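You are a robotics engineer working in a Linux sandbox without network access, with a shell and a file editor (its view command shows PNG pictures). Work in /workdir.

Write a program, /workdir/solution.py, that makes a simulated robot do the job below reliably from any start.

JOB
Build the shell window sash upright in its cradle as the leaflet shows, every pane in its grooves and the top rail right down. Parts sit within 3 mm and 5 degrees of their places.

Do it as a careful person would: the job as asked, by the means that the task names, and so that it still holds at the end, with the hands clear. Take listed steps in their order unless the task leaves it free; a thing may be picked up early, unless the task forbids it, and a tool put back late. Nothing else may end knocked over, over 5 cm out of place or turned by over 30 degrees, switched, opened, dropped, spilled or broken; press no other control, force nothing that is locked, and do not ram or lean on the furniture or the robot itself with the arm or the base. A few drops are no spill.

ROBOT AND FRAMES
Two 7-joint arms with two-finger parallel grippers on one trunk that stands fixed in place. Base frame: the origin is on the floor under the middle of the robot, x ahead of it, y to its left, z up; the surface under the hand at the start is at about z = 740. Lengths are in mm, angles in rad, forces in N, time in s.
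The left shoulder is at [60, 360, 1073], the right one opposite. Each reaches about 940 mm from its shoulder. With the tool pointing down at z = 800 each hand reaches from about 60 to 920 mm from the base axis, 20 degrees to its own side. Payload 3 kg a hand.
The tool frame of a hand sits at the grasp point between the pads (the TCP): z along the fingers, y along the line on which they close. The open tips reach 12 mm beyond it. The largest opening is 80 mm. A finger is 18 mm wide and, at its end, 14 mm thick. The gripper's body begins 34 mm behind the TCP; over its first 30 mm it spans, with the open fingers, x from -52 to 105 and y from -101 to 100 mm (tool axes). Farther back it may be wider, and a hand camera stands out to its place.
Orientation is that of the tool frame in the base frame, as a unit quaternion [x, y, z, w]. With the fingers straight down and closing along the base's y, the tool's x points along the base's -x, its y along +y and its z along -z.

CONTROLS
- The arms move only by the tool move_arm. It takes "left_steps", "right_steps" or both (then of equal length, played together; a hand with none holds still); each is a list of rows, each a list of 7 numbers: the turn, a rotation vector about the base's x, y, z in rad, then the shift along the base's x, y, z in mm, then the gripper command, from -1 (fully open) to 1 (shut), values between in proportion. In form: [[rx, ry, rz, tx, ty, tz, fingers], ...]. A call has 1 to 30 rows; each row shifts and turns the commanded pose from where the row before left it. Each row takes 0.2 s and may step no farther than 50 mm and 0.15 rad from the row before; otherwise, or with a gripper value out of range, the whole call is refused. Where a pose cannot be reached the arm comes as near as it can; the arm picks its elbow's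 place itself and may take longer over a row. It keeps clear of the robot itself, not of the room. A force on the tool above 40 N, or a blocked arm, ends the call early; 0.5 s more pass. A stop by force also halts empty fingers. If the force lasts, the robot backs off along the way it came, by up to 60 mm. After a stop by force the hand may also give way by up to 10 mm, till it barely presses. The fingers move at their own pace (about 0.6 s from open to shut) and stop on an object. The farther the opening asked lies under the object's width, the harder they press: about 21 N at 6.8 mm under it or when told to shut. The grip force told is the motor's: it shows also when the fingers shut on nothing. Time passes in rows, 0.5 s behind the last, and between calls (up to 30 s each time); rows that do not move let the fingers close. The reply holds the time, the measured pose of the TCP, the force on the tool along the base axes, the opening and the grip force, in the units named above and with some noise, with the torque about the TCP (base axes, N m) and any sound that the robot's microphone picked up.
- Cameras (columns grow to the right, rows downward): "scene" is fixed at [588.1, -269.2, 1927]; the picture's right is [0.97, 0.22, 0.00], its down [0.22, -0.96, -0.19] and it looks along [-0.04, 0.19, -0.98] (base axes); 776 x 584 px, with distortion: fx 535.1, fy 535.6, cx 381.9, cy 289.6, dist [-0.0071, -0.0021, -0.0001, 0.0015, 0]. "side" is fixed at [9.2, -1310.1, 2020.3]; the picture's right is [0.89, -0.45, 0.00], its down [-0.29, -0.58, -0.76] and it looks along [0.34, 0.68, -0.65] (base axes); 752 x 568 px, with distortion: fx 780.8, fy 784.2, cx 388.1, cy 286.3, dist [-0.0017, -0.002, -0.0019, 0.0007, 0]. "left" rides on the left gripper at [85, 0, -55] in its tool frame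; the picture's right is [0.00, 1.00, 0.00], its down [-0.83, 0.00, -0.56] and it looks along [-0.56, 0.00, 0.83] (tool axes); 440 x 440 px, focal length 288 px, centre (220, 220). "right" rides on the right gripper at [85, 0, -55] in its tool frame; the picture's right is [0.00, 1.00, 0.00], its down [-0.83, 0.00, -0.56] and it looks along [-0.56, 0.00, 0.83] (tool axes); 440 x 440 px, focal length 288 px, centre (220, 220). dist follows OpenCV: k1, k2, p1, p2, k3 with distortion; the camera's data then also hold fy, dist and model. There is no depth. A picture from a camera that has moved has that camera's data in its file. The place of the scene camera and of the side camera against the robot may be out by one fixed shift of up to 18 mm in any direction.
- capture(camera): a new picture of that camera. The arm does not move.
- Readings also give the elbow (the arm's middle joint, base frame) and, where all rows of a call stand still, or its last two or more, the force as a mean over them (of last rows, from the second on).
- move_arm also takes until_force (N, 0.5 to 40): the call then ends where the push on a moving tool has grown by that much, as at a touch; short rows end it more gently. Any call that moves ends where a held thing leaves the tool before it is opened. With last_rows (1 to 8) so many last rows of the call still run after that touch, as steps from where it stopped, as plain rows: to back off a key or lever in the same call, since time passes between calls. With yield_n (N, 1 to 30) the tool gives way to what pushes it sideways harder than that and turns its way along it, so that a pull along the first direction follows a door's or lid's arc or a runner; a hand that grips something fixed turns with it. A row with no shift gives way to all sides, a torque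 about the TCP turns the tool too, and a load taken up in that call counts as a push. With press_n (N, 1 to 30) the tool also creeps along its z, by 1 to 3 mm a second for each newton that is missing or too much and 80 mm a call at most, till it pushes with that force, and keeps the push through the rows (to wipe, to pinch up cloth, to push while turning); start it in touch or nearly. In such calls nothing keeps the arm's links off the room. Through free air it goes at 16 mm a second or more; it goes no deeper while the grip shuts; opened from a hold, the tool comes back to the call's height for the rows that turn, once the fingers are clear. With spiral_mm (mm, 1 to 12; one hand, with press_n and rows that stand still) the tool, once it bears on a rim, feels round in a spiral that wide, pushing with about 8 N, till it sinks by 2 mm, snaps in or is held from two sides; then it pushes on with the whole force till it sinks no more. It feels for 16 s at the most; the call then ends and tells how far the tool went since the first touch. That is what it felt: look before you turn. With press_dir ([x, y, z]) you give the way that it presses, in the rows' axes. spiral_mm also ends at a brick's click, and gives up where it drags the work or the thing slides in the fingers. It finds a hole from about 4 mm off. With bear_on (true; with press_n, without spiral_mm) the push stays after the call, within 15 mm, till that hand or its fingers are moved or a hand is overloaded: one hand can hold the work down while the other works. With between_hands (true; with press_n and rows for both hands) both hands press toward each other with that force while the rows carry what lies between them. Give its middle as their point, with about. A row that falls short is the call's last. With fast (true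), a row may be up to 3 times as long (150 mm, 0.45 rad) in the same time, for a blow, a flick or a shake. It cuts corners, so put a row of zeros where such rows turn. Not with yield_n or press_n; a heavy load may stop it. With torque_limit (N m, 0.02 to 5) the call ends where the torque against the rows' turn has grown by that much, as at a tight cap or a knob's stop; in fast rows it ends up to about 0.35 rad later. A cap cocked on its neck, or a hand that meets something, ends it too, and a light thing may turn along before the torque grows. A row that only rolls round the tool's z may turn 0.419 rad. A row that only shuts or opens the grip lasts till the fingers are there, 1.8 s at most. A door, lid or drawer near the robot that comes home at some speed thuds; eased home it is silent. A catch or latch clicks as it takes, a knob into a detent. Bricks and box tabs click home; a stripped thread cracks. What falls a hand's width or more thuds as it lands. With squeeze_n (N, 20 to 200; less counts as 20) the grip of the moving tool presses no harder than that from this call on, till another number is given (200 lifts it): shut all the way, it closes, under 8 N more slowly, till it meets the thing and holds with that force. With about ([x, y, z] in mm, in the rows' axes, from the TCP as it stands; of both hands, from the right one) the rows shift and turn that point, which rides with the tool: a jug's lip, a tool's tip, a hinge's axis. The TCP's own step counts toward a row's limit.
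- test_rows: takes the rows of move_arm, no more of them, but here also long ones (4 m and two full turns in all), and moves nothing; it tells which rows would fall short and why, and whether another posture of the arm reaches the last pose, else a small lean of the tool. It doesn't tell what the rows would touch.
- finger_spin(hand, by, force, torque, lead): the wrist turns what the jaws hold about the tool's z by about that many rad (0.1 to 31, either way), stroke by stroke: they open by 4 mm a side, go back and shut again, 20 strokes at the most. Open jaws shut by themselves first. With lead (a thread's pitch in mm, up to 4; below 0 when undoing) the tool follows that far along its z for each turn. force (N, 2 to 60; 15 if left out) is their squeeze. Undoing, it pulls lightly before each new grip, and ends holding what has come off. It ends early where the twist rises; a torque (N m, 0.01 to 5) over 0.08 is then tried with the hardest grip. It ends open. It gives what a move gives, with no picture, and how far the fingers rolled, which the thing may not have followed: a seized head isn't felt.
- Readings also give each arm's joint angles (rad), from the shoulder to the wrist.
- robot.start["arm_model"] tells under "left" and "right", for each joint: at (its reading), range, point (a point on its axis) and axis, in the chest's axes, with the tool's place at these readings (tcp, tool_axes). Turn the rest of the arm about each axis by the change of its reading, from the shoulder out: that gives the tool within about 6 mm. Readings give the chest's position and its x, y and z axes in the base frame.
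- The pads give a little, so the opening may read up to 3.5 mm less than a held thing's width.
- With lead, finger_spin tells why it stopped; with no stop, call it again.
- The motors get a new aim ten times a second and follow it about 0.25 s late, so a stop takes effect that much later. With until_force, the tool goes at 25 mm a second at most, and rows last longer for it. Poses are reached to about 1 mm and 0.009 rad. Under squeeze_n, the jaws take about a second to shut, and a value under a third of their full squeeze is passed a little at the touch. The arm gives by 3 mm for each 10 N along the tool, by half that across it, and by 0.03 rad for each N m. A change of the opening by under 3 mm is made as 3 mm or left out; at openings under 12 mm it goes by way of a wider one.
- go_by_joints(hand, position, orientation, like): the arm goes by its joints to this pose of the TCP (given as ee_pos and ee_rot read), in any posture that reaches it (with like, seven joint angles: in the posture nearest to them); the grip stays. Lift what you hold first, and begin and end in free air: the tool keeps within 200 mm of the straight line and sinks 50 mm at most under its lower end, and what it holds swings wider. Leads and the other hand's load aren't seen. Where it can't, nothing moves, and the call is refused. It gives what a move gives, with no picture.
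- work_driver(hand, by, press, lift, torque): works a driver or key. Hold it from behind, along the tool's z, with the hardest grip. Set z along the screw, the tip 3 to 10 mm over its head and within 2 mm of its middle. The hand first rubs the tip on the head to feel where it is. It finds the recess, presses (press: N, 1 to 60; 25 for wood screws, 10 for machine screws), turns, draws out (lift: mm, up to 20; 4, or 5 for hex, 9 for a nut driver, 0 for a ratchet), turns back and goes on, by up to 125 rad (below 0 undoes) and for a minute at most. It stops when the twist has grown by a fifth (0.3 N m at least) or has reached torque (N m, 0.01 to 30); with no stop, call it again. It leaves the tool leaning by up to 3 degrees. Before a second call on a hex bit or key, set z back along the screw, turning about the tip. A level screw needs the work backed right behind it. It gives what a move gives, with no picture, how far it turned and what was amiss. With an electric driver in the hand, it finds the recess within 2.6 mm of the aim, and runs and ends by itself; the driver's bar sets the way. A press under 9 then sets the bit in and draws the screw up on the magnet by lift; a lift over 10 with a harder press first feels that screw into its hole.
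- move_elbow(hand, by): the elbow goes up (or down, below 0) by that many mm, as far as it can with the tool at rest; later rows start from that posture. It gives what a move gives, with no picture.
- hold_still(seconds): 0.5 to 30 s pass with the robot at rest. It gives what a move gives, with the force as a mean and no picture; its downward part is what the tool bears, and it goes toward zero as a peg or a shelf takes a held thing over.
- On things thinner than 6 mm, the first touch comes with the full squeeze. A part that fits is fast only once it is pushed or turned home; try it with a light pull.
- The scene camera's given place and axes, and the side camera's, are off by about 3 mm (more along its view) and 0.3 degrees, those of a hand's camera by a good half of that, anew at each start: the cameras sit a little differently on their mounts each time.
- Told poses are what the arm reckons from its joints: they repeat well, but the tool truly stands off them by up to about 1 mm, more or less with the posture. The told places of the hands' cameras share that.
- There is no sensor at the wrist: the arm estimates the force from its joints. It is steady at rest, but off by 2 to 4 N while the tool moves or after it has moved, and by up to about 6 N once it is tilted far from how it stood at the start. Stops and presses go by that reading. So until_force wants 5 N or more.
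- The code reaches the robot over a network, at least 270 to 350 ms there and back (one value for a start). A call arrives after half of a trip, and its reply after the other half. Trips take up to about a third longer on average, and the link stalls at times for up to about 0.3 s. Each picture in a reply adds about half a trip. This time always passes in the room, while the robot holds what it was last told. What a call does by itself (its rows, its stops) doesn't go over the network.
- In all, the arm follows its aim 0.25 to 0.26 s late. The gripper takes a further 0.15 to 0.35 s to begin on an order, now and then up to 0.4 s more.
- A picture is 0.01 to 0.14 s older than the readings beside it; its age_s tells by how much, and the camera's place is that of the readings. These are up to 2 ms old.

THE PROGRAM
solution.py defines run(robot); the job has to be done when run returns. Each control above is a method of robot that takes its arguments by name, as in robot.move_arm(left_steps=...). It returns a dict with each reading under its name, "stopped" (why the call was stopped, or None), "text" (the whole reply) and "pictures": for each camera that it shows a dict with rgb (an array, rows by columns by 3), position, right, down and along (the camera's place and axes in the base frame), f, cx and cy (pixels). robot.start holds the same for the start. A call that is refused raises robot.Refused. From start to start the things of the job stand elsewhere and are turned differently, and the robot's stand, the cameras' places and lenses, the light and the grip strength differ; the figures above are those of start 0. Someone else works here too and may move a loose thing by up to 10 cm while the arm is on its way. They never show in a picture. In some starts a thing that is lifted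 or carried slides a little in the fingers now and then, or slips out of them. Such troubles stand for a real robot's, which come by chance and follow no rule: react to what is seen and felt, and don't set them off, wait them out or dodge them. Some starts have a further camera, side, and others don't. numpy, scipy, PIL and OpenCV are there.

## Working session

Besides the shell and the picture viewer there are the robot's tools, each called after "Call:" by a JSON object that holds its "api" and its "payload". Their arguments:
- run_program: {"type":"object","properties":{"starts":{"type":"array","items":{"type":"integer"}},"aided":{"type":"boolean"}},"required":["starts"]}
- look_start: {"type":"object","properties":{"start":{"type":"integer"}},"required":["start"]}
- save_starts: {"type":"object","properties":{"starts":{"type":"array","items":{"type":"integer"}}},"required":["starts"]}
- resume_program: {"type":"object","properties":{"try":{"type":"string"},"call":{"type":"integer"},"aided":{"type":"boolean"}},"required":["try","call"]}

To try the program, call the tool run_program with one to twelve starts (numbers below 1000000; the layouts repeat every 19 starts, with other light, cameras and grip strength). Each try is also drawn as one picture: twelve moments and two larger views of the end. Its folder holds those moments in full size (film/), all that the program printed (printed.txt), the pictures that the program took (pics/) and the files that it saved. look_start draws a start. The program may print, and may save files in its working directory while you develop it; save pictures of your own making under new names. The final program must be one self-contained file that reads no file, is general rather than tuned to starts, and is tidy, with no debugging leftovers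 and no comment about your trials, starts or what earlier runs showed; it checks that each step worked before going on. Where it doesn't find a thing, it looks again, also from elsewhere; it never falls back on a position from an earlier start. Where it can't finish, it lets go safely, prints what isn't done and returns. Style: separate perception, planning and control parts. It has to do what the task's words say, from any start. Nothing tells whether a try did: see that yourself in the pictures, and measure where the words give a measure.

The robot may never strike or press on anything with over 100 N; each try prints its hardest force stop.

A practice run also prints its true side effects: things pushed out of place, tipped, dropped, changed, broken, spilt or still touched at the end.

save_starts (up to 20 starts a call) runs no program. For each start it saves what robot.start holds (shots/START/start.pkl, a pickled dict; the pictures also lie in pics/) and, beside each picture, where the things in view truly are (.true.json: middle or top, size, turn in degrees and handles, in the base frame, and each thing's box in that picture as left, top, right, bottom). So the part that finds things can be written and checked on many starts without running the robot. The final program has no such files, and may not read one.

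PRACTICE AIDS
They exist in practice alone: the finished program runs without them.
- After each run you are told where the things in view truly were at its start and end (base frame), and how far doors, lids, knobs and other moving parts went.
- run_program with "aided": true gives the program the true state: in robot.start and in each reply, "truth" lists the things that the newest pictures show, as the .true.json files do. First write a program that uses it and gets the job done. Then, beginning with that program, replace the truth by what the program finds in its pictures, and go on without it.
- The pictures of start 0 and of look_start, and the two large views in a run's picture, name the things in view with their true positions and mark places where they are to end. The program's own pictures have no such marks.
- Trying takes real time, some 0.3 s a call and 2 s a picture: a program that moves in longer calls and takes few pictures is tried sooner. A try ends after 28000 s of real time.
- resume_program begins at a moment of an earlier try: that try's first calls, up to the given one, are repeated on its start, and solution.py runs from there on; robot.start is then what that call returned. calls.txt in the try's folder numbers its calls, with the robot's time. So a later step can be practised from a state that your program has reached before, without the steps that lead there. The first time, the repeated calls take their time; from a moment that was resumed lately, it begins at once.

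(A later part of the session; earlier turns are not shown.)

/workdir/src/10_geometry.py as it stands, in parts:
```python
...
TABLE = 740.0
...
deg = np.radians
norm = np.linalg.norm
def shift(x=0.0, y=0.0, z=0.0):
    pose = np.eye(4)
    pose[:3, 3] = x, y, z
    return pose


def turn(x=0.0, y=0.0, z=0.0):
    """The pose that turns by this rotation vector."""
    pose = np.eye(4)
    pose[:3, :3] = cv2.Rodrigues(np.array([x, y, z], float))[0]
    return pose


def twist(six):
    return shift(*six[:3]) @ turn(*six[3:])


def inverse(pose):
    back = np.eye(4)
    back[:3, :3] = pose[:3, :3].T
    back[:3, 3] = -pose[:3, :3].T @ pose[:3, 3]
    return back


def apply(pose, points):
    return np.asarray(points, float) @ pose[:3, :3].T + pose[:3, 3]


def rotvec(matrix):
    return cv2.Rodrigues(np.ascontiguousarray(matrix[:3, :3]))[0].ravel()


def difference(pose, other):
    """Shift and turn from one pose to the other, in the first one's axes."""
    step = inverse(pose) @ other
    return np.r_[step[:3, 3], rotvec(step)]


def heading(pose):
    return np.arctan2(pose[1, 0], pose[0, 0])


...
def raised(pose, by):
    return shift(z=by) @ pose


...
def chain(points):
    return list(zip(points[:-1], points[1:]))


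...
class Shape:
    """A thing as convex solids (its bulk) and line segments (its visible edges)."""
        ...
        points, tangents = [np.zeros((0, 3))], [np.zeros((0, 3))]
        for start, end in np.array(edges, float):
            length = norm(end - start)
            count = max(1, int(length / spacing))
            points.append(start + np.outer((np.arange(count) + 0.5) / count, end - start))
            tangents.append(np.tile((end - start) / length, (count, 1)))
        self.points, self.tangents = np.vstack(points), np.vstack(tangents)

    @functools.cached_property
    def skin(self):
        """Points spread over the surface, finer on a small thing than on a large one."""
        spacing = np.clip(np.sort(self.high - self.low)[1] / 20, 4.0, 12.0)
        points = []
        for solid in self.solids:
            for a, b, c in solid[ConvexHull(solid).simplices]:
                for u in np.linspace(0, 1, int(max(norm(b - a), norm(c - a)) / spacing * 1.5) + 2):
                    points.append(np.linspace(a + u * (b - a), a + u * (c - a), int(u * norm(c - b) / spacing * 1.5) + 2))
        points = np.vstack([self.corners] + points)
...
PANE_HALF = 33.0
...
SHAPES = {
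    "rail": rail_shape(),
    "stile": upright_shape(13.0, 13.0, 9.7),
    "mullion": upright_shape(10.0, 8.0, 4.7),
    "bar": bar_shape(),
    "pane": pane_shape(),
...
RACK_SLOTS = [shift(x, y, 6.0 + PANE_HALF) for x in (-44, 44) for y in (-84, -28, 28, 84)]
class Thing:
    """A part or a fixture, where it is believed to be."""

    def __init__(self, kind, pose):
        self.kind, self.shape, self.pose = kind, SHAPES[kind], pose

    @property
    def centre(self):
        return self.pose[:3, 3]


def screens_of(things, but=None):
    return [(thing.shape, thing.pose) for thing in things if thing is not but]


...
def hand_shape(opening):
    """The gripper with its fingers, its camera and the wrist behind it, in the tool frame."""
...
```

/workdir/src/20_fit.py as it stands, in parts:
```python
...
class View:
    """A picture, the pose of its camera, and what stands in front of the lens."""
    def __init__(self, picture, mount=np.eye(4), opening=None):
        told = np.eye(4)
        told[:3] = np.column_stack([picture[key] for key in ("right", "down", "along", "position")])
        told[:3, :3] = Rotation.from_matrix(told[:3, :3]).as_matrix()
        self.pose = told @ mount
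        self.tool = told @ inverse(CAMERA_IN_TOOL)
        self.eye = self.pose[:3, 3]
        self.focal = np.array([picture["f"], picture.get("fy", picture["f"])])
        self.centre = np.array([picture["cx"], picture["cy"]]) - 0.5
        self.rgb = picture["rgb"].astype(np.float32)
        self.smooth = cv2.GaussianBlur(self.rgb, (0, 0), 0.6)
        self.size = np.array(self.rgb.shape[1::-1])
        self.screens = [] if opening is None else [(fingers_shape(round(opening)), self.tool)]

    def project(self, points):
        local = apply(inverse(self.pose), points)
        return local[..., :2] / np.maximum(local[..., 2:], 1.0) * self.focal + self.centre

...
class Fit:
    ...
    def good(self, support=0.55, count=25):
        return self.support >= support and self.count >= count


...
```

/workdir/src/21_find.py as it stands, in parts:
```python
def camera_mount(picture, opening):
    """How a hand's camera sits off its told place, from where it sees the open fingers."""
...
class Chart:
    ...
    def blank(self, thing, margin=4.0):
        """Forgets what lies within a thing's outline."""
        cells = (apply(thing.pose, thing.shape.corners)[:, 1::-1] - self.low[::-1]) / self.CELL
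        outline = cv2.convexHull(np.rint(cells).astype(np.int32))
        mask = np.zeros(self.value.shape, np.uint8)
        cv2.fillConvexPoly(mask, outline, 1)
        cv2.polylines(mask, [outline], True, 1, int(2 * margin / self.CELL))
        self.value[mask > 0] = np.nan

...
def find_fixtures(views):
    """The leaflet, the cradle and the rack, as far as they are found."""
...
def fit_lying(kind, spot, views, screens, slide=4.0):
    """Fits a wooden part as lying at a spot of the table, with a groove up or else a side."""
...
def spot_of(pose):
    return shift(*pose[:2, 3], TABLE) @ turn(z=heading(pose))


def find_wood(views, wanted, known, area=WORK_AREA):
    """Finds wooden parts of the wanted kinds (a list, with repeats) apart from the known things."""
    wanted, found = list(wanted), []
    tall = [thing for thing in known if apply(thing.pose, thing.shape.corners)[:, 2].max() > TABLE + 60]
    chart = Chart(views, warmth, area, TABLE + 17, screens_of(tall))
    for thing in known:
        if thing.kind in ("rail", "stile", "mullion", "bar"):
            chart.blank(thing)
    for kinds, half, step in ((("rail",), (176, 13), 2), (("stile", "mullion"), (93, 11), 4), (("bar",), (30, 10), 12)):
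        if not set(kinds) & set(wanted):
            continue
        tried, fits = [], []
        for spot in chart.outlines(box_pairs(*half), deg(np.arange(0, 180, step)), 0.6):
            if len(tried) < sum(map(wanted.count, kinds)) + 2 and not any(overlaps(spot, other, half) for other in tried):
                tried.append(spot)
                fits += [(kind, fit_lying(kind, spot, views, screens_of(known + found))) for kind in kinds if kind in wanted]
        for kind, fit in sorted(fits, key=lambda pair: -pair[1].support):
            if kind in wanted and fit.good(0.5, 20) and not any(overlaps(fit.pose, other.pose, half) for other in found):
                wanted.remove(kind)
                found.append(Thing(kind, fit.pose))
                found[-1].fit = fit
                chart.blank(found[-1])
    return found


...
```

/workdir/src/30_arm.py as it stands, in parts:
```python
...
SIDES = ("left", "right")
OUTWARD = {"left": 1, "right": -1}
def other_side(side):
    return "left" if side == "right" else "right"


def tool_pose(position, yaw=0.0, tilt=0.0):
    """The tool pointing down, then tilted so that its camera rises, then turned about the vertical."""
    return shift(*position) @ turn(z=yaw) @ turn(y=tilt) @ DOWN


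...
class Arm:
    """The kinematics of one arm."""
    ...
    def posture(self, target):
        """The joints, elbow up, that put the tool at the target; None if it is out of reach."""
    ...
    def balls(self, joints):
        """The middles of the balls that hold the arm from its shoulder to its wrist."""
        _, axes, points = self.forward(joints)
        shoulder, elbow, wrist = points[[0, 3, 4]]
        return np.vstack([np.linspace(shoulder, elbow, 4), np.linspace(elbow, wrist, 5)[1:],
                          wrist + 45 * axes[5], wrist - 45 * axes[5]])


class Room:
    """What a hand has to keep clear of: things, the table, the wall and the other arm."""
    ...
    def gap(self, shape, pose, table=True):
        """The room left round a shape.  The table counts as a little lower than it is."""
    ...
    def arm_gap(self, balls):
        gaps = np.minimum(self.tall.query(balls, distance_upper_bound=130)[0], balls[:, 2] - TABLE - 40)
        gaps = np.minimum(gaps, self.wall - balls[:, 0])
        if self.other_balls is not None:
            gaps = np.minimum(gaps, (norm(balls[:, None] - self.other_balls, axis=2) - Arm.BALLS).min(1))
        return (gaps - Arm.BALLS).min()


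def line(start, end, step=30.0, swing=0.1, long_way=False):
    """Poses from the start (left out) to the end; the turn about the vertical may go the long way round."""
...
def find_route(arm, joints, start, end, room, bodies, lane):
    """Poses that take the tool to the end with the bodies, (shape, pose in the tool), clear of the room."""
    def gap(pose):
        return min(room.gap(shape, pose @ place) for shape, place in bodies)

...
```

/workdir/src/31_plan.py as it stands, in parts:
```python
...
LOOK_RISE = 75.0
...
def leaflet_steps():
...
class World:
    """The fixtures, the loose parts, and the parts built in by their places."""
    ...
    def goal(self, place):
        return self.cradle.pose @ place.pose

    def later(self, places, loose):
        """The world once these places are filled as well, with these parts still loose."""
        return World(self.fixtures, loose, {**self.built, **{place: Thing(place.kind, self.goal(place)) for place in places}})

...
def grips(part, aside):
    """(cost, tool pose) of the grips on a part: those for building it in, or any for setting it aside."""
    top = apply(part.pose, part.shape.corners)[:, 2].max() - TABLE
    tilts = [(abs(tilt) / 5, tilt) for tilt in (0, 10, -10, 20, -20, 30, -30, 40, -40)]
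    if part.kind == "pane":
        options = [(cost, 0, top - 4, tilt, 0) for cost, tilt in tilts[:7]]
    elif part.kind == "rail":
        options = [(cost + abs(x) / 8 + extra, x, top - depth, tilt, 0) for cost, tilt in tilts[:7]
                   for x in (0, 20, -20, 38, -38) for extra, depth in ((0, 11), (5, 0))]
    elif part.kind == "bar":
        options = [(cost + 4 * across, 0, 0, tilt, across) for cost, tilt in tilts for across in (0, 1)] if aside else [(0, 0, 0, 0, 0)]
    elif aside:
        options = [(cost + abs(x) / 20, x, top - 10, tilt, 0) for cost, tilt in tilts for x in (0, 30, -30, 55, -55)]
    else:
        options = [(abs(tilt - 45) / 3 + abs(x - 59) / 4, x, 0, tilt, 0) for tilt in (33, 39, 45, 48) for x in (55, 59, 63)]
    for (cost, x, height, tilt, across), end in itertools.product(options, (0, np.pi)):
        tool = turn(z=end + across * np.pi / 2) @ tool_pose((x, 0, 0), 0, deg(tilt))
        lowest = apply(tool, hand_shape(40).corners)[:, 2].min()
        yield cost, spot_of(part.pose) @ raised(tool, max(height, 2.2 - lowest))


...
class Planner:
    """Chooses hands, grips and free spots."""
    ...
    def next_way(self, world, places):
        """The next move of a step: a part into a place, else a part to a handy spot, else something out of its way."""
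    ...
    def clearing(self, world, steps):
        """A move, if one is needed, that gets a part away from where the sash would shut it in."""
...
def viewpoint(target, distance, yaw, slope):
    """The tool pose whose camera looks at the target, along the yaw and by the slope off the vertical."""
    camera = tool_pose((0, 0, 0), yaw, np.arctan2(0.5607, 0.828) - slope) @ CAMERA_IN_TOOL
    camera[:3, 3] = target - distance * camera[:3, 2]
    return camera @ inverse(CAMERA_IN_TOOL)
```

```bash
cd /workdir && python - <<'EOF'
p='/workdir/src/31_plan.py'; s=open(p).read()
s=s.replace("for extra, depth in ((0, 11), (5, 0))]","for extra, depth in ((0, 11), (4, -3))]")
open(p,'w').write(s)
p='/workdir/src/10_geometry.py'; s=open(p).read()
s=s.replace('''    @functools.cached_property
    def skin(self):''','''    @classmethod
    def joined(cls, members):
        """One shape made of several (shape, pose)."""
        whole = cls([apply(pose, solid) for shape, pose in members for solid in shape.solids])
        whole.points = np.vstack([apply(pose, shape.points) for shape, pose in members])
        whole.tangents = np.vstack([shape.tangents @ pose[:3, :3].T for shape, pose in members])
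        return whole

    @functools.cached_property
    def skin(self):''')
open(p,'w').write(s)
p='/workdir/src/20_fit.py'; s=open(p).read()
s=s.replace('''        self.eye = self.pose[:3, 3]
''','')
s=s.replace('''    def project(self, points):''','''    @property
    def eye(self):
        return self.pose[:3, 3]

    def project(self, points):''')
open(p,'w').write(s)
EOF
cat > src/22_track.py <<'EOF'


# =============================================================================
# Perception: a closer look at things whose place is about known
# =============================================================================

def upright_pane(pose):
    """A pane that leans in the rack as it will hang in the fingers: plumb under its top edge."""
    return shift(*apply(pose, (0, 0, PANE_HALF))) @ turn(z=heading(pose)) @ shift(z=-PANE_HALF)


def look_closer(thing, view, things):
    """Fits a loose thing again near where it is believed to be."""
    screens = screens_of(things, thing)
    if thing.kind != "pane":
        return fit_lying(thing.kind, spot_of(thing.pose), [view], screens, 2.5)
    fit = fit_shape(thing.shape, thing.pose, (2, 1.5, 0.4, 1.5, 0.2, 0.5), [view], screens)
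    fit.pose = upright_pane(fit.pose)
    return fit


def fit_held(part, guess, view, screens, scale=1.0):
    """Fits a part in a hand, which can only have slid and turned between the flat pads."""
    across = np.abs(guess[:3, :3].T @ view.tool[:3, 1]) > 0.7
    sigma = np.r_[np.where(across, 0.5, 2.5 * scale), np.where(across, 2.0 * scale, 0.3)]
    return fit_shape(part.shape, guess, sigma, [view], screens)
EOF
cat > src/40_hand.py <<'EOF'


# =============================================================================
# Control: one hand
# =============================================================================

class Setback(Exception):
    """A move or a check did not work out."""


class Hand:
    """Moves one hand, and knows what it holds."""

    def __init__(self, robot, side, readings):
        self.robot, self.side, self.readings = robot, side, readings
        self.arm = Arm(robot.start, side)
        self.mount = camera_mount(robot.start["pictures"][side], self.width)
        self.opening = 80.0
        self.part = self.in_hand = None
        self.rest = tool_pose((260, 520 * OUTWARD[side], 1080))

    @property
    def pose(self):
        pose = shift(*self.readings[self.side + "_ee_pos"])
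        pose[:3, :3] = Rotation.from_quat(self.readings[self.side + "_ee_rot"]).as_matrix()
        return pose

    @property
    def joints(self):
        return np.array(self.readings[self.side + "_joint angles"])

    @property
    def width(self):
        return self.readings[self.side + "_grip_width"]

    def bodies(self):
        """The hand and its load as (shape, pose in the tool frame)."""
        hand = [(hand_shape(round(max(self.width, self.opening))), np.eye(4))]
        return hand + ([(self.part.shape, self.in_hand)] if self.part else [])

    def screens(self):
        return [(hand_shape(round(self.width)), self.pose)]

    def look(self):
        picture = self.robot.capture(camera=self.side)["pictures"][self.side]
        return View(picture, self.mount, self.width)

    def follow(self, poses, **options):
        """Runs through the poses.  Returns why it ended early, or None."""
        fingers = 1 - self.opening / 40
        rows = [[*map(float, rotvec(b @ inverse(a))), *map(float, (b - a)[:3, 3]), fingers]
                for a, b in chain([self.pose] + list(poses))]
        for first in range(0, len(rows), 30):
            reply = self.robot.move_arm(**{self.side + "_steps": rows[first:first + 30]}, **options)
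            self.readings.update(reply)
            if self.part and self.width < np.ptp(apply(self.in_hand, self.part.shape.corners)[:, 1]) * 0.4:
                raise Setback(f"the {self.part.kind} slipped out of the {self.side} hand")
            if reply["stopped"] or "out of reach" in reply["text"]:
                return reply["stopped"] or "out of reach"
        return None

    def move(self, poses):
        trouble = self.follow(poses)
        if trouble:
            raise Setback(f"the {self.side} arm was stopped: {trouble}")

    def go(self, pose, step=20.0):
        self.move(line(self.pose, pose, step))

    def settle(self, pose):
        """Goes straight to a pose near by, and corrects what it misses."""
        for _ in range(3):
            self.go(pose, 10.0)
            miss = difference(self.pose, pose)
            if norm(miss[:3]) < 0.45 and norm(miss[3:]) < 0.004:
                break

    def feel(self, pose, force):
        """Goes straight to a pose, but stops at a touch.  Returns how far short of it the hand is."""
        self.follow(line(self.pose, pose, 4.0), until_force=force)
        return norm((self.pose - pose)[:3, 3])

    def set_fingers(self, opening):
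        self.opening = opening
        self.follow([self.pose])

    def straighten(self):
        """Brings the elbow back up where it has drifted off."""
        pose, joints = self.pose, self.arm.posture(self.pose)
        if joints is not None and np.abs(joints - self.joints).max() > 0.35:
            try:
                self.readings.update(self.robot.go_by_joints(
                    hand=self.side, position=pose[:3, 3].tolist(), like=joints.tolist(),
                    orientation=Rotation.from_matrix(pose[:3, :3]).as_quat().tolist()))
            except self.robot.Refused:
                self.readings.update(self.robot.move_elbow(hand=self.side, by=300))
EOF
cat > src/41_job.py <<'EOF'


# =============================================================================
# Control: the job
# =============================================================================

STOCK = ["rail"] * 2 + ["stile"] * 2 + ["mullion"] * 3 + ["bar"] * 4


class Builder:
    """Works through the leaflet's steps."""

    def __init__(self, robot):
        self.robot = robot
        readings = dict(robot.start)
        self.hands = {side: Hand(robot, side, readings) for side in SIDES}
        self.planner = Planner({side: hand.arm for side, hand in self.hands.items()})
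        self.steps = leaflet_steps()
        self.world = None

    # ---- getting about ----

    def other(self, hand):
        return self.hands[other_side(hand.side)]

    def room(self, hand):
        other = self.other(hand)
        things = self.world.things([hand.part]) if self.world else []
        return Room(things, self.world.wall if self.world else 1000.0, other.pose, other.arm.balls(other.joints))

    def route(self, hand, pose):
        lane = self.world.lane if self.world else 450.0
        return find_route(hand.arm, hand.joints, hand.pose, pose, self.room(hand), hand.bodies(), lane)

    def travel(self, hand, pose):
        poses = self.route(hand, pose)
        if poses is None:
            raise Setback(f"no clear route for the {hand.side} hand")
        hand.move(poses)

    def park(self, hand):
        if norm((hand.pose - hand.rest)[:3, 3]) > 10:
            self.travel(hand, hand.rest)
            hand.straighten()

    def look_at(self, hand, target, stances):
        """A picture of the target from the first (distance, yaw, slope) that the hand can get to, or None."""
        room = self.room(hand)
        for distance, yaw, slope in stances:
            pose = viewpoint(np.array(target, float), distance, deg(yaw), deg(slope))
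            joints = hand.arm.posture(pose)
            if joints is not None and room.gap(hand_shape(80), pose) > 35 and room.arm_gap(hand.arm.balls(joints)) > 30:
                poses = self.route(hand, pose)
                if poses:
                    hand.opening = 80.0
                    hand.move(poses)
                    return hand.look()
        return None

    # ---- finding things ----

    def survey(self):
        views = []
        self.park(self.hands["left"])
        for side, targets in (("right", [(480, -60), (790, -60), (790, -460), (480, -460)]), ("left", [(480, 330), (790, 330)])):
            hand = self.hands[side]
            for x, y in targets:
                views.append(self.look_at(hand, (x, y, TABLE), [(450, 0, 10), (450, 0, 20), (450, 0, 30)]))
            self.park(hand)
        views = [view for view in views if view]
        fixtures = find_fixtures(views)
        fixtures["cradle"].pose = spot_of(fixtures["cradle"].pose)
        fixtures["rack"].pose = spot_of(fixtures["rack"].pose)
        loose = find_wood(views, STOCK, list(fixtures.values()))
        loose += [Thing("pane", fixtures["rack"].pose @ slot) for slot in RACK_SLOTS]
        self.world = World(fixtures, loose)

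    def watch(self, hand, place):
        """A picture of a place from the front, with its camera's pose set right against the sash."""
        world = self.world
        target = world.goal(place)[:3, 3] + (0, 0, 0.5 * place.rise - (50 if place.kind in ("stile", "mullion") else 0))
        stances = [(distance, -OUTWARD[hand.side] * yaw, slope)
                   for distance in (310, 370, 440) for yaw in (30, 45, 15, 60) for slope in (55, 45)]
        view = self.look_at(hand, target, stances)
        if view:
            self.register(view, hand)
        return view

    def register(self, view, hand):
        world = self.world
        members = [(part.shape, place.pose) for place, part in world.built.items() if part.kind != "pane"]
        shape = Shape.joined(members or [(world.cradle.shape, np.eye(4))])
        other = self.other(hand)
        screens = other.screens() + screens_of([world.cradle] * bool(members) + [world.rack])
        screens += [(other.part.shape, other.pose @ other.in_hand)] if other.part else []
        fit = fit_shape(shape, world.cradle.pose, (1.5, 1.5, 1.5, 0.15, 0.15, 0.2), [view], screens)
        if fit.good(0.5):
            world.move_sash(spot_of(world.cradle.pose @ twist(0.3 * difference(world.cradle.pose, fit.pose))))
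            view.pose = world.cradle.pose @ inverse(fit.pose) @ view.pose

    # ---- taking and putting ----

    def take(self, way):
        hand, part, world = self.hands[way.side], way.part, self.world
        self.park(self.other(hand))
        hand.opening = way.opening
        self.travel(hand, raised(way.take, LOOK_RISE))
        view = hand.look()
        fit = look_closer(part, view, world.things())
        if not fit.good():
            self.find_again(part, view)
            raise Setback(f"a {part.kind} was not where it had been")
        part.pose = fit.pose
        take = part.pose @ inverse(way.in_hand)
        hand.go(raised(take, 35))
        if hand.feel(raised(take, 6), 9) < 3:
            hand.settle(raised(take, 5))
        if hand.feel(take, 9) > 2.5:
            raise Setback(f"the fingers met something on the way down to a {part.kind}")
        hand.set_fingers(0)
        if not -3.6 < hand.width - way.width < 1.5 or hand.width < 0.4:
            raise Setback(f"the fingers did not close on the {part.kind}")
        hand.part, hand.in_hand = part, way.in_hand
        world.loose.remove(part)

    def find_again(self, part, view):
        world = self.world
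        world.loose.remove(part)
        area = part.centre[:2] - 300, part.centre[:2] + 300
        hand = self.hands["right" if part.centre[1] < 0 else "left"]
        self.park(self.other(hand))
        views = [self.look_at(hand, part.centre, [(380, 0, 10), (380, 0, 25), (420, 0, 35)])]
        world.loose += find_wood(views, [part.kind], world.things(), area)

    def release(self, hand):
        part, hand.part = hand.part, None
        part.pose = hand.pose @ hand.in_hand
        hand.set_fingers(min(hand.width + 12, 80))
        return part

    def set_aside(self, way):
        hand = self.hands[way.side]
        self.travel(hand, raised(way.put, 45))
        hand.go(raised(way.put, 20))
        hand.feel(way.put, 8)
        part = self.release(hand)
        part.pose = way.goal
        self.world.loose.append(part)
        hand.go(raised(way.put, LOOK_RISE))

    def held_pose(self, hand, outside):
        """Measures where the held part sits in the hand, against the sash."""
        part, world = hand.part, self.world
        pose = hand.pose @ hand.in_hand
        screens = screens_of(world.things())
        if part.kind != "pane":
            own = hand.look()
            fit = fit_held(part, pose, own, screens)
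            pose = fit.pose if fit.good() else pose
        if outside:
            sigma = (3, 1, 3, 0.3, 3, 0.3) if part.kind == "pane" else (1.3, 1.3, 1.3, 0.3, 0.4, 0.3)
            fit = fit_shape(part.shape, pose, sigma, [outside], screens + hand.screens())
            pose = fit.pose if fit.good() else pose
        hand.in_hand = inverse(hand.pose) @ pose

    def build_in(self, way):
        hand, place, world = self.hands[way.side], way.place, self.world
        flip = inverse(world.goal(place)) @ way.goal
        self.travel(hand, raised(way.put, place.rise - way.lift))
        self.held_pose(hand, self.watch(self.other(hand), place))
        tool = world.goal(place) @ flip @ inverse(hand.in_hand)
        hand.settle(raised(tool, place.rise - 5))
        short = hand.feel(raised(tool, way.lift if way.lift else -1.5), 12)
        part = self.release(hand)
        part.pose = world.goal(place)
        world.built[place] = part
        hand.go(raised(hand.pose, 70))
        view = self.other(hand).look()
        self.register(view, self.other(hand))
        fit_shape(part.shape, part.pose, (1, 1, 5, 0.5, 0.5, 0.5) if abs(part.pose[2, 2]) > 0.7 else (5, 1, 1, 0.5, 0.5, 0.5), [view], screens_of(world.things(), part) + hand.screens())

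    def carry_out(self, way):
        self.take(way)
        (self.build_in if way.place else self.set_aside)(way)

    def build(self):
        self.survey()
        for index, places in enumerate(self.steps):
            for attempt in range(8 if index == 1 else 0):
                way = self.planner.clearing(self.world, self.steps[1:])
                if way is None:
                    break
                self.attempt(way)
            for attempt in range(3 * len(places) + 4):
                empty = [place for place in places if place not in self.world.built]
                if not empty:
                    break
                way = self.planner.next_way(self.world, empty)
                if way is None:
                    raise Setback(f"no way to the {empty[0].name}")
                self.attempt(way)
        for hand in self.hands.values():
            self.park(hand)

    def attempt(self, way):
        try:
            self.carry_out(way)
        except Setback as setback:
            print(setback)
            if "was not where" not in str(setback):
                raise


def run(robot):
    builder = Builder(robot)
    try:
        builder.build()
    except Setback as setback:
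        print("Not done:", setback)
EOF
python - <<'EOF'
p='/workdir/src/31_plan.py'; s=open(p).read()
s=s.replace('''    def later(self, places, loose):''','''    def move_sash(self, pose):
        self.cradle.pose = pose
        for place, part in self.built.items():
            part.pose = self.goal(place)

    def later(self, places, loose):''')
open(p,'w').write(s)
p='/workdir/src/30_arm.py'; s=open(p).read()
open(p,'w').write(s)
p='/workdir/src/21_find.py'; s=open(p).read()
s=s.replace('''        if thing.kind in ("rail", "stile", "mullion", "bar"):
            chart.blank(thing)''','''        if thing not in tall:
            chart.blank(thing, 0 if thing.kind in ("cradle", "rack") else 4)''')
s=s.replace("cv2.polylines(mask, [outline], True, 1, int(2 * margin / self.CELL))","cv2.polylines(mask, [outline], True, 1, int(2 * margin / self.CELL) + 1)")
s=s.replace("                found[-1].fit = fit\n","")
open(p,'w').write(s)
EOF
cat > dev/hook.py <<'EOF'


# ---- development logging ----
import pickle as _pk, time as _time, traceback as _tb, inspect as _insp
_plain_run = run
_LOG = open('log.txt', 'w'); _EV = open('events.pkl', 'wb'); _N = [0]; _T = [0.0]; _TRUTH = [None]
np.set_printoptions(precision=1, suppress=True, linewidth=220)
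def _log(*a):
    print(f'[{_N[0]} t{_T[0]:.0f}]', *a, file=_LOG, flush=True)
def _ev(*a):
    _pk.dump((_N[0],) + a, _EV); _EV.flush()
_print = print
class _Robot:
    def __init__(s, r): s.r = r; s.start = r.start; s.Refused = r.Refused; _ev('start', r.start)
    def __getattr__(s, name):
        def call(**k):
            _N[0] += 1
            try: r = getattr(s.r, name)(**k)
            except s.Refused as e: _log('REFUSED', name, e); raise
            _T[0] = r.get('time', _T[0]); _ev('call', name, k, r)
            if r.get('truth'): _TRUTH[0] = r['truth']
            extra = [l for l in r['text'].split('\n') if not l.startswith(('left_', 'right_', 'time', 'chest', 'left joints', 'right joints', 'taken', 'truth'))]
            if name != 'capture' and (r.get('stopped') or extra): _log(name, {a: b for a, b in k.items() if 'steps' not in a and a not in ('like', 'position', 'orientation')}, r.get('stopped'), '|'.join(extra)[:300])
            return r
        return call
_fit = fit_shape
def fit_shape(shape, guess, sigma, views, screens=(), search=True):
    f = _fit(shape, guess, sigma, views, screens, search)
    kind = next((k for k, v in SHAPES.items() if v is shape), 'other'); who = _insp.stack(0)[1].function
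    if len(views) == 1:
        d = difference(guess, f.pose); t = ''
        near = [x for x in (_TRUTH[0] or []) if kind in x['name'] and norm(np.array(x['centre']) - f.pose[:3, 3]) < 25]
        if near: t = f" truth-fit {np.array(near[0]['centre']) - f.pose[:3, 3]}"
        _log(' fit', who, kind, f'{f.support:.2f}/{f.count}', (f.pose - guess)[:3, 3], np.degrees(guess[:3, :3] @ d[3:]), t)
        _ev('fit', who, kind, guess, f.pose, views[0].pose, f.support)
    return f
def _wrap(cls, name, before=None, after=None):
    g = getattr(cls, name)
    def f(self, *a, **k):
        if before: before(self, *a, **k)
        try: r = g(self, *a, **k)
        except Setback as e:
            if not getattr(e, 'seen', 0): e.seen = 1; _log('SETBACK', e)
            raise
        if after: after(self, r, *a, **k)
        return r
    setattr(cls, name, f)
def _way(s, w):
    _log('==', w.place.name if w.place else f'aside {w.part.kind} to {w.goal[:3, 3]}', w.side, 'from', w.part.centre, f'tilt {np.degrees(np.arccos(min(1, -w.take[2, 2]))):.0f} cost {w.cost:.1f} lift {w.lift} open {w.opening} cpu {_time.process_time():.0f}')
    _ev('world', w.place and w.place.name, [(t.kind, t.pose) for t in s.world.things()])
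_wrap(Builder, 'carry_out', _way)
_wrap(Builder, 'survey', None, lambda s, r: _log('survey', ' '.join(f'{t.kind}{t.centre.round()}' for t in s.world.things() if t.kind != 'pane')))
_wrap(Hand, 'feel', None, lambda s, r, p, f: _log(' feel', f, (s.pose - p)[:3, 3], np.degrees(rotvec(s.pose @ inverse(p))), 'F', s.readings[s.side + '_ft_force']))
_wrap(Hand, 'set_fingers', None, lambda s, r, o: _log(' fingers', round(o), s.width, s.readings[s.side + '_grip_force']))
_wrap(Hand, 'settle', None, lambda s, r, p: _log(' settle', (s.pose - p)[:3, 3], np.degrees(rotvec(s.pose @ inverse(p))).round(2).tolist()))
def run(robot):
    try: _plain_run(_Robot(robot))
    except Exception: _log(_tb.format_exc()); print(_tb.format_exc()[-600:])
    _log('end')
EOF
cat > mk.sh <<'EOF'
#!/bin/bash
cd /workdir; cat src/*.py > solution.py
if [ "$1" != final ]; then cat dev/hook.py >> solution.py; fi
if [ -n "$1" ] && [ "$1" != final ]; then cat "$1" >> solution.py; fi
python -m py_compile solution.py && wc -l solution.py
EOF
chmod +x mk.sh; ./mk.sh
```

```text
1508 solution.py
```

Call:
{"api": "run_program", "payload": {"starts": [4], "aided": true}}

```text
start 4: the program ran to its end; ended at 1037 s after 468 calls; force stops 0; side effects: none; picture: runs/007_start4/film.png
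truly, at the start (base frame, mm): sash rail middle [545.0, -10.0, 754.0], turned -91.0 degrees; sash rail middle [720.0, 2.0, 754.0], turned -96.0 degrees; sash stile middle [588.0, -369.0, 753.0], turned -90.0 degrees; sash mullion middle [658.0, -308.0, 748.0], turned -92.0 degrees; sash mullion middle [724.0, -360.0, 748.0], turned -81.0 degrees; sash mullion middle [801.0, -348.0, 748.0], turned 77.0 degrees; sash stile middle [370.0, -307.0, 753.0], turned 149.0 degrees; shell pane middle [535.0, 346.0, 779.0], turned -86.0 degrees; shell pane middle [541.0, 258.0, 779.0], turned -86.0 degrees; shell pane middle [591.0, 350.0, 779.0], turned -86.0 degrees; shell pane middle [597.0, 262.0, 779.0], turned -86.0 degrees; shell pane middle [647.0, 354.0, 779.0], turned -86.0 degrees; shell pane middle [653.0, 266.0, 779.0], turned -86.0 degrees; shell pane middle [703.0, 358.0, 779.0], turned -86.0 degrees; shell pane middle [709.0, 270.0, 779.0], turned -86.0 degrees; short bar middle [779.0, 90.0, 747.0], turned 88.0 degrees
truly, at the end (base frame, mm): sash rail middle [633.0, 0.0, 769.0], turned -90.0 degrees; sash rail middle [633.0, 0.0, 953.0], turned -90.0 degrees; sash stile middle [633.0, -156.0, 849.0], turned 88.0 degrees; sash mullion middle [633.0, 75.0, 850.0], turned -90.0 degrees; sash mullion middle [633.0, 0.0, 849.0], turned 93.0 degrees; sash mullion middle [633.0, -76.0, 849.0], turned -88.0 degrees; sash stile middle [633.0, 159.0, 850.0], turned 90.0 degrees; shell pane middle [822.0, -279.0, 741.0], turned -132.0 degrees; shell pane middle [774.0, -99.0, 742.0], turned 112.0 degrees; shell pane middle [633.0, -37.0, 878.0], turned -90.0 degrees; shell pane middle [633.0, -37.0, 812.0], turned -90.0 degrees; shell pane middle [761.0, -33.0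, 742.0], turned 52.0 degrees; shell pane middle [760.0, -125.0, 741.0], turned 65.0 degrees; shell pane middle [831.0, 80.0, 741.0], turned 127.0 degrees; shell pane middle [431.0, 196.0, 741.0], turned -57.0 degrees; short bar middle [542.0, -33.0, 747.0], turned -93.0 degrees
```

```bash
cd /workdir && ls runs/007_start4 && du -sh runs/007_start4 && cut -c1-200 runs/007_start4/log.txt | head -120
```

```text
calls.txt
events.pkl
film
film.png
log.txt
pics
printed.txt
solution.py
78M	runs/007_start4
[0 t0]  fit camera_mount other 0.94/214 [-0.2 -1.6  1.6] [-0.  0.  0.] 
[0 t0]  fit camera_mount other 0.90/209 [ 0.9 -2.   0.4] [-0.1  0.   0. ] 
[16 t33] survey leaflet[878.  12. 740.] cradle[633.   0. 740.] rack[620. 309. 740.] rail[545. -10. 754.] rail[720.   3. 754.] stile[ 371. -307.  753.] mullion[ 802. -347.  748.] mullion[ 725. -359.  7
[16 t33] == bottom rail right from [545.2  -9.7 754. ] tilt 0 cost 5.3 lift 0.0 open 40 cpu 8
[18 t47]  fit fit_lying rail 0.99/548 [-0.1 -0.2  0.6] [-0. -0.  0.]  truth-fit [-0.1 -0.1 -0.6]
[20 t51]  feel 9 [0.1 0.  0.3] [0.1 0.1 0.3] F [0.4, 0.8, 1.7]
[22 t53]  settle [-0.1 -0.2  0.2] [-0.05, -0.08, -0.16]
[23 t54]  feel 9 [ 0.1 -0.3 -0.8] [0.  0.2 0.2] F [-0.6, -0.2, 1.1]
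[24 t56]  fingers 0 25.9 28.1
[27 t64]  fit register other 0.99/428 [-0.5 -0.  -0.5] [ 0.  -0.  -0.2] 
[28 t64]  fit fit_held rail 0.96/345 [ 0.3  0.3 -0.4] [-0.  -0.   0.1]  truth-fit [-0.  -0.4 -0.5]
[28 t64]  fit held_pose rail 0.95/402 [-0.8  0.4 -0.5] [-0.1 -0.1  0.1]  truth-fit [ 0.8 -0.8  0. ]
[31 t69]  settle [-0.3  1.6 -0.7] [0.12, -0.0, -0.06]
[32 t71]  feel 12 [-0.1 -0.4  1.7] [-0.1 -0.2 -0.1] F [1.4, 0.9, 2.0]
[33 t73]  fingers 38 37.9 0.0
[35 t75]  fit register other 0.99/459 [-1.  -0.1 -0.1] [ 0.  -0.  -0.1] 
[35 t75]  fit build_in rail 0.99/504 [-0.2  0.1  0.2] [ 0.  -0.2  0. ]  truth-fit [ 0.6 -1.2 -0.2]
[35 t75] == aside rail to [387.5   0.2 754.1] right from [720.3   2.6 754.1] tilt 0 cost 2.1 lift 0.0 open 40 cpu 9
[38 t83]  fit fit_lying rail 0.99/552 [ 0.1 -0.5  0.9] [-0. -0.  0.]  truth-fit [-0.4 -0.2 -0.9]
[40 t88]  feel 9 [-0.3  0.5  0.2] [ 0.  -0.   0.1] F [-0.9, -0.3, 1.5]
[43 t91]  settle [ 0.5 -0.1 -0.7] [0.01, -0.0, 0.06]
[44 t92]  feel 9 [0.1 0.4 0.5] [ 0.  -0.   0.1] F [-0.5, 0.2, 1.3]
[45 t94]  fingers 0 25.9 27.7
[48 t102]  feel 8 [-0.3 -0.2  1.3] [-0.1  0.2 -0.1] F [1.8, 0.3, 1.1]
[49 t103]  fingers 38 37.9 0.0
[50 t105] == aside bar to [492.5 -34.8 747. ] left from [779.4  90.2 747. ] tilt 0 cost 0.4 lift 0.0 open 46 cpu 9
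[55 t121]  fit fit_lying bar 0.99/191 [-1.2  0.3  0. ] [ 0.  -0.   0.7]  truth-fit [ 0.9 -0.5 -0. ]
[57 t125]  feel 9 [ 0.2 -0.6  0.5] [-0.2 -0.1  0.5] F [-0.5, -0.7, -0.4]
[60 t128]  settle [0.4 0.3 0.3] [-0.25, -0.08, -0.11]
[61 t130]  feel 9 [ 0.1 -0.2 -0.4] [-0.2 -0.1 -0.1] F [2.5, -1.6, -0.1]
[62 t132]  fingers 0 19.4 27.9
[65 t140]  feel 8 [ 0.4  0.2 -0.1] [-0.3  0.2  0.3] F [0.1, -0.9, -0.3]
[66 t141]  fingers 32 31.7 0.0
[67 t143] == stile 1 left from [ 370.9 -307.4  752.9] tilt 45 cost 1.4 lift 0.0 open 52 cpu 10
[69 t148]  fit fit_lying stile 0.99/468 [-1.4  0.8  0.2] [ 0.  -0.  -0.1]  truth-fit [ 0.5 -0.4 -0.2]
[71 t152]  feel 9 [ 0.5  0.1 -1.1] [ 0.1 -0.   0. ] F [-0.8, -0.7, 1.2]
[74 t156]  settle [ 0.1 -0.4  0.6] [-0.03, -0.4, -0.13]
[75 t157]  feel 9 [-0.7  0.1  0.3] [ 0.4  0.  -0.1] F [-1.0, -2.3, 0.0]
[76 t159]  fingers 0 25.9 27.9
[80 t176]  fit register other 0.98/510 [ 0.4 -0.5  0.9] [-0. -0. -0.] 
[81 t176]  fit fit_held stile 0.96/457 [-0.8 -1.2 -1.5] [-0.   0.1  0.1]  truth-fit [ 1.2  1.2 -0.1]
[81 t176]  fit held_pose stile 0.88/263 [ 0.3  1.  -0.2] [-0.  -0.1 -0. ]  truth-fit [0.9 0.2 0.1]
[84 t181]  settle [ 0.3 -0.5 -0.1] [-0.34, -0.21, -0.21]
[85 t183]  feel 12 [0.4 0.5 1.3] [-0.2  0.   0.3] F [-0.2, -0.9, 3.9]
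[86 t185]  fingers 38 37.9 0.1
[88 t187]  fit register other 0.96/701 [0.7 0.3 0.7] [-0. -0. -0.] 
[88 t187]  fit build_in stile 0.91/234 [ 0.3  0.1 -0.1] [-0.   0.1 -0.1]  truth-fit [ 0.5 -0.3 -0.3]
[88 t187] == stile 2 right from [ 588.3 -368.3  753.4] tilt 45 cost 0.9 lift 0.0 open 52 cpu 10
[92 t201]  fit fit_lying stile 1.00/459 [-0.6 -0.5  0.2] [ 0.  -0.   0.1]  truth-fit [ 0.4 -0.2 -0.2]
[94 t206]  feel 9 [-0.1 -0.8 -0.1] [-0.1 -0.  -0.1] F [-1.3, -1.0, 5.1]
[97 t209]  settle [-0.4 -0.6  0.3] [-0.06, -0.0, 0.01]
[98 t210]  feel 9 [-0.2  0.5  0.3] [ 0.4  0.1 -0. ] F [-0.2, 0.3, 5.3]
[99 t212]  fingers 0 25.9 28.0
[102 t224]  fit register other 1.00/438 [-1.   0.8 -0.6] [ 0.1 -0.  -0.1] 
[103 t224]  fit fit_held stile 0.95/464 [ 0.7  0.9 -0.4] [-0.6 -0.   0.1]  truth-fit [-0.3 -1.   0.1]
[103 t224]  fit held_pose stile 0.94/262 [-0.  -0.7 -0.2] [-0.2  0.1  0. ]  truth-fit [-0.3 -0.3  0.3]
[106 t229]  settle [0.2 0.5 0.3] [-0.02, -0.07, -0.28]
[107 t231]  feel 12 [ 0.1 -0.5  1.5] [ 0.  -0.  -0.4] F [3.3, 2.5, 4.0]
[108 t232]  fingers 38 37.9 0.1
[110 t234]  fit register other 0.97/632 [-0.9  0.4 -0.5] [ 0.   0.  -0.1] 
[110 t234]  fit build_in stile 0.92/243 [ 0.3 -0.1  0. ] [0.  0.1 0. ]  truth-fit [-0.1 -0.3 -0.4]
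[110 t234] == mullion 1 right from [ 658.3 -307.6  748.2] tilt 45 cost 1.6 lift 0.0 open 46 cpu 11
[114 t255]  fit fit_lying mullion 1.00/423 [-0.5 -1.   0.2] [-0. -0. -0.]  truth-fit [ 0.2  0.6 -0.2]
[116 t259]  feel 9 [0.5 0.5 0.6] [-0.2 -0.  -0. ] F [1.1, 2.5, 0.2]
[117 t260]  settle [-0.1  0.1  0.2] [-0.18, -0.05, -0.04]
[118 t262]  feel 9 [ 0.2 -0.  -0.2] [0.1 0.4 0. ] F [1.8, 0.5, 0.3]
[119 t264]  fingers 0 19.7 27.6
[124 t286]  fit register other 0.85/792 [-0.6  0.3  0.2] [ 0.  0. -0.] 
[125 t286]  fit fit_held mullion 0.97/484 [0.6 1.2 0.4] [-0.2 -0.1  0. ]  truth-fit [-0.5 -1.1 -0.2]
[125 t286]  fit held_pose mullion 0.94/252 [-0.5 -0.8 -0.9] [ 0.3 -0.1  0. ]  truth-fit [-0.  -0.3  0.7]
[128 t290]  settle [0.1 0.1 0.5] [-0.1, 0.26, 0.16]
[129 t293]  feel 12 [0.5 0.2 1.1] [-0.1 -0.1  0.1] F [2.6, 1.4, 4.0]
[130 t294]  fingers 32 31.7 0.0
[132 t296]  fit register other 0.91/886 [-0.2  0.1 -0.2] [-0.   0.  -0.1] 
[132 t296]  fit build_in mullion 0.94/207 [ 0.1 -0.  -0.2] [-0.  0. -0.]  truth-fit [ 1.  -0.5 -0.2]
[132 t296] == mullion 2 right from [ 724.5 -359.3  748. ] tilt 45 cost 7.7 lift 0.0 open 34 cpu 13
[137 t319]  fit fit_lying mullion 1.00/425 [-0.2 -1.   0.4] [ 0. -0. -0.]  truth-fit [-0.3  0.3 -0.4]
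[139 t323]  feel 9 [ 0.2 -0.2 -0.5] [ 0.   0.1 -0.1] F [2.0, 2.0, 0.5]
[142 t326]  settle [ 0.   0.2 -0.2] [0.12, 0.11, 0.47]
[143 t328]  feel 9 [-0.4  0.2 -0.1] [ 0.   0.1 -0.1] F [0.9, 1.6, 0.4]
[144 t329]  fingers 0 19.7 27.7
[149 t351]  fit register other 0.90/807 [-0.5  0.1 -0.4] [-0.   0.  -0.1] 
[150 t351]  fit fit_held mullion 0.91/495 [0.9 1.2 0.3] [-0.4 -0.2  0. ]  truth-fit [-0.5 -1.3 -0.4]
[150 t351]  fit held_pose mullion 0.93/257 [-0.5 -0.8 -0.8] [ 0.4 -0.1 -0. ]  truth-fit [-0.  -0.5  0.5]
[153 t356]  settle [ 0.5  0.4 -0.7] [-0.16, -0.18, 0.16]
[154 t358]  feel 12 [ 0.1 -0.   1.6] [ 0.3 -0.4  0.1] F [4.1, 1.7, 0.9]
[155 t360]  fingers 32 31.7 0.0
[157 t361]  fit register other 0.90/1013 [-0.3  0.1 -0.6] [-0.  -0.  -0.1] 
[157 t361]  fit build_in mullion 0.97/214 [ 0.2 -0.  -0.1] [0.1 0.  0. ]  truth-fit [ 1.  -0.6 -0.3]
[157 t361] == mullion 3 right from [ 801.7 -346.9  748.2] tilt 45 cost 5.0 lift 10.0 open 46 cpu 15
[161 t382]  fit fit_lying mullion 1.00/423 [-0.6 -1.2  0.3] [ 0. -0.  0.]  truth-fit [-0.1  0.1 -0.3]
[163 t387]  feel 9 [-0.2 -0.4  0.6] [-0.2  0.2 -0.1] F [1.2, 0.8, 0.0]
[166 t390]  settle [ 0.3 -0.1  0.2] [-0.32, 0.13, 0.22]
[167 t391]  feel 9 [-0.1  0.3 -0. ] [ 0.1 -0.2 -0.3] F [1.8, 0.0, 0.3]
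[168 t393]  fingers 0 19.7 28.0
[173 t416]  fit register other 0.93/933 [-0.4  0.3 -0.7] [-0.  0. -0.] 
[174 t416]  fit fit_held mullion 0.00/0 [0. 0. 0.] [0. 0. 0.]  truth-fit [ 0.7 -0.5 -1. ]
[174 t416]  fit held_pose mullion 0.92/250 [ 0.  -0.  -0.3] [ 0.2 -0.   0. ]  truth-fit [ 0.7 -0.5 -0.7]
[177 t420]  settle [ 0.  -0.4 -0. ] [-0.43, 0.08, -0.36]
[178 t423]  feel 12 [0.1 0.5 0.5] [ 0.  -0.2  0.1] F [2.2, 1.2, 0.1]
[179 t424]  fingers 32 31.7 0.1
[181 t426]  fit register other 0.94/1107 [-0.4  0.2 -0.6] [-0.   0.1 -0. ] 
[181 t426]  fit build_in mullion 0.95/222 [ 0.2 -0.1  0. ] [ 0.  0. -0.]  truth-fit [ 1.  -0.6 -0.4]
[181 t426] == lower pane 1 left from [706.8 270.8 779. ] tilt 0 cost 17.0 lift 68.0 open 27 cpu 17
[186 t448]  fit look_closer pane 0.95/73 [0.2 0.  0. ] [-0.   0.2  0.1]  truth-fit [ 2.  -0.8 -0. ]
[188 t453]  feel 9 [ 0.  -0.3  0.4] [ 0.1  0.4 -0.1] F [0.8, -0.7, -2.2]
[191 t456]  settle [-0.2  0.1 -0.2] [0.07, 0.41, -0.01]
[192 t457]  feel 9 [-0.3  0.1 -0.2] [-0.2 -0.1 -0. ] F [1.1, -0.1, -1.3]
[193 t459]  fingers 0 0.7 27.9
[196 t469]  fit register other 0.90/1260 [ 1.2 -0.7  1.4] [-0. -0. -0.] 
[196 t469]  fit held_pose pane 0.88/49 [-0.4  0.4 -1.1] [-0.4  0.   0. ]  truth-fit [ 0.8 -1.   1.1]
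[199 t473]  settle [-0.7  0.7 -0.1] [-0.25, -0.12, 0.4]
[200 t476] move_arm {'until_force': 12} stopped in row 11 (left hand): the force on the tool changed by as much as was asked; the commanded pose now lies on the row's line, as far along as the tool go
[200 t476]  feel 12 [-0.4 -0.8 66.4] [-0.  -0.4  0.2] F [-0.5, 0.1, -0.5]
[201 t477]  fingers 13 12.7 0.1
[203 t479]  fit register other 0.75/1267 [ 0.9 -0.4  1.6] [-0.  -0.   0.1] 
[203 t479]  fit build_in pane 0.00/0 [0. 0. 0.] [0. 0. 0.] 
[203 t479] == lower pane 2 left from [650.9 266.8 779. ] tilt 0 cost 17.0 lift 68.0 open 27 cpu 18
[206 t487]  fit look_closer pane 0.66/76 [0.5 0.  0. ] [-0.   0.2  0.1]  truth-fit [ 1.5 -0.8 -0. ]
[208 t492]  feel 9 [ 0.7 -0.8  0.2] [ 0.  -0.3 -0.4] F [-0.8, -0.5, -0.1]
```

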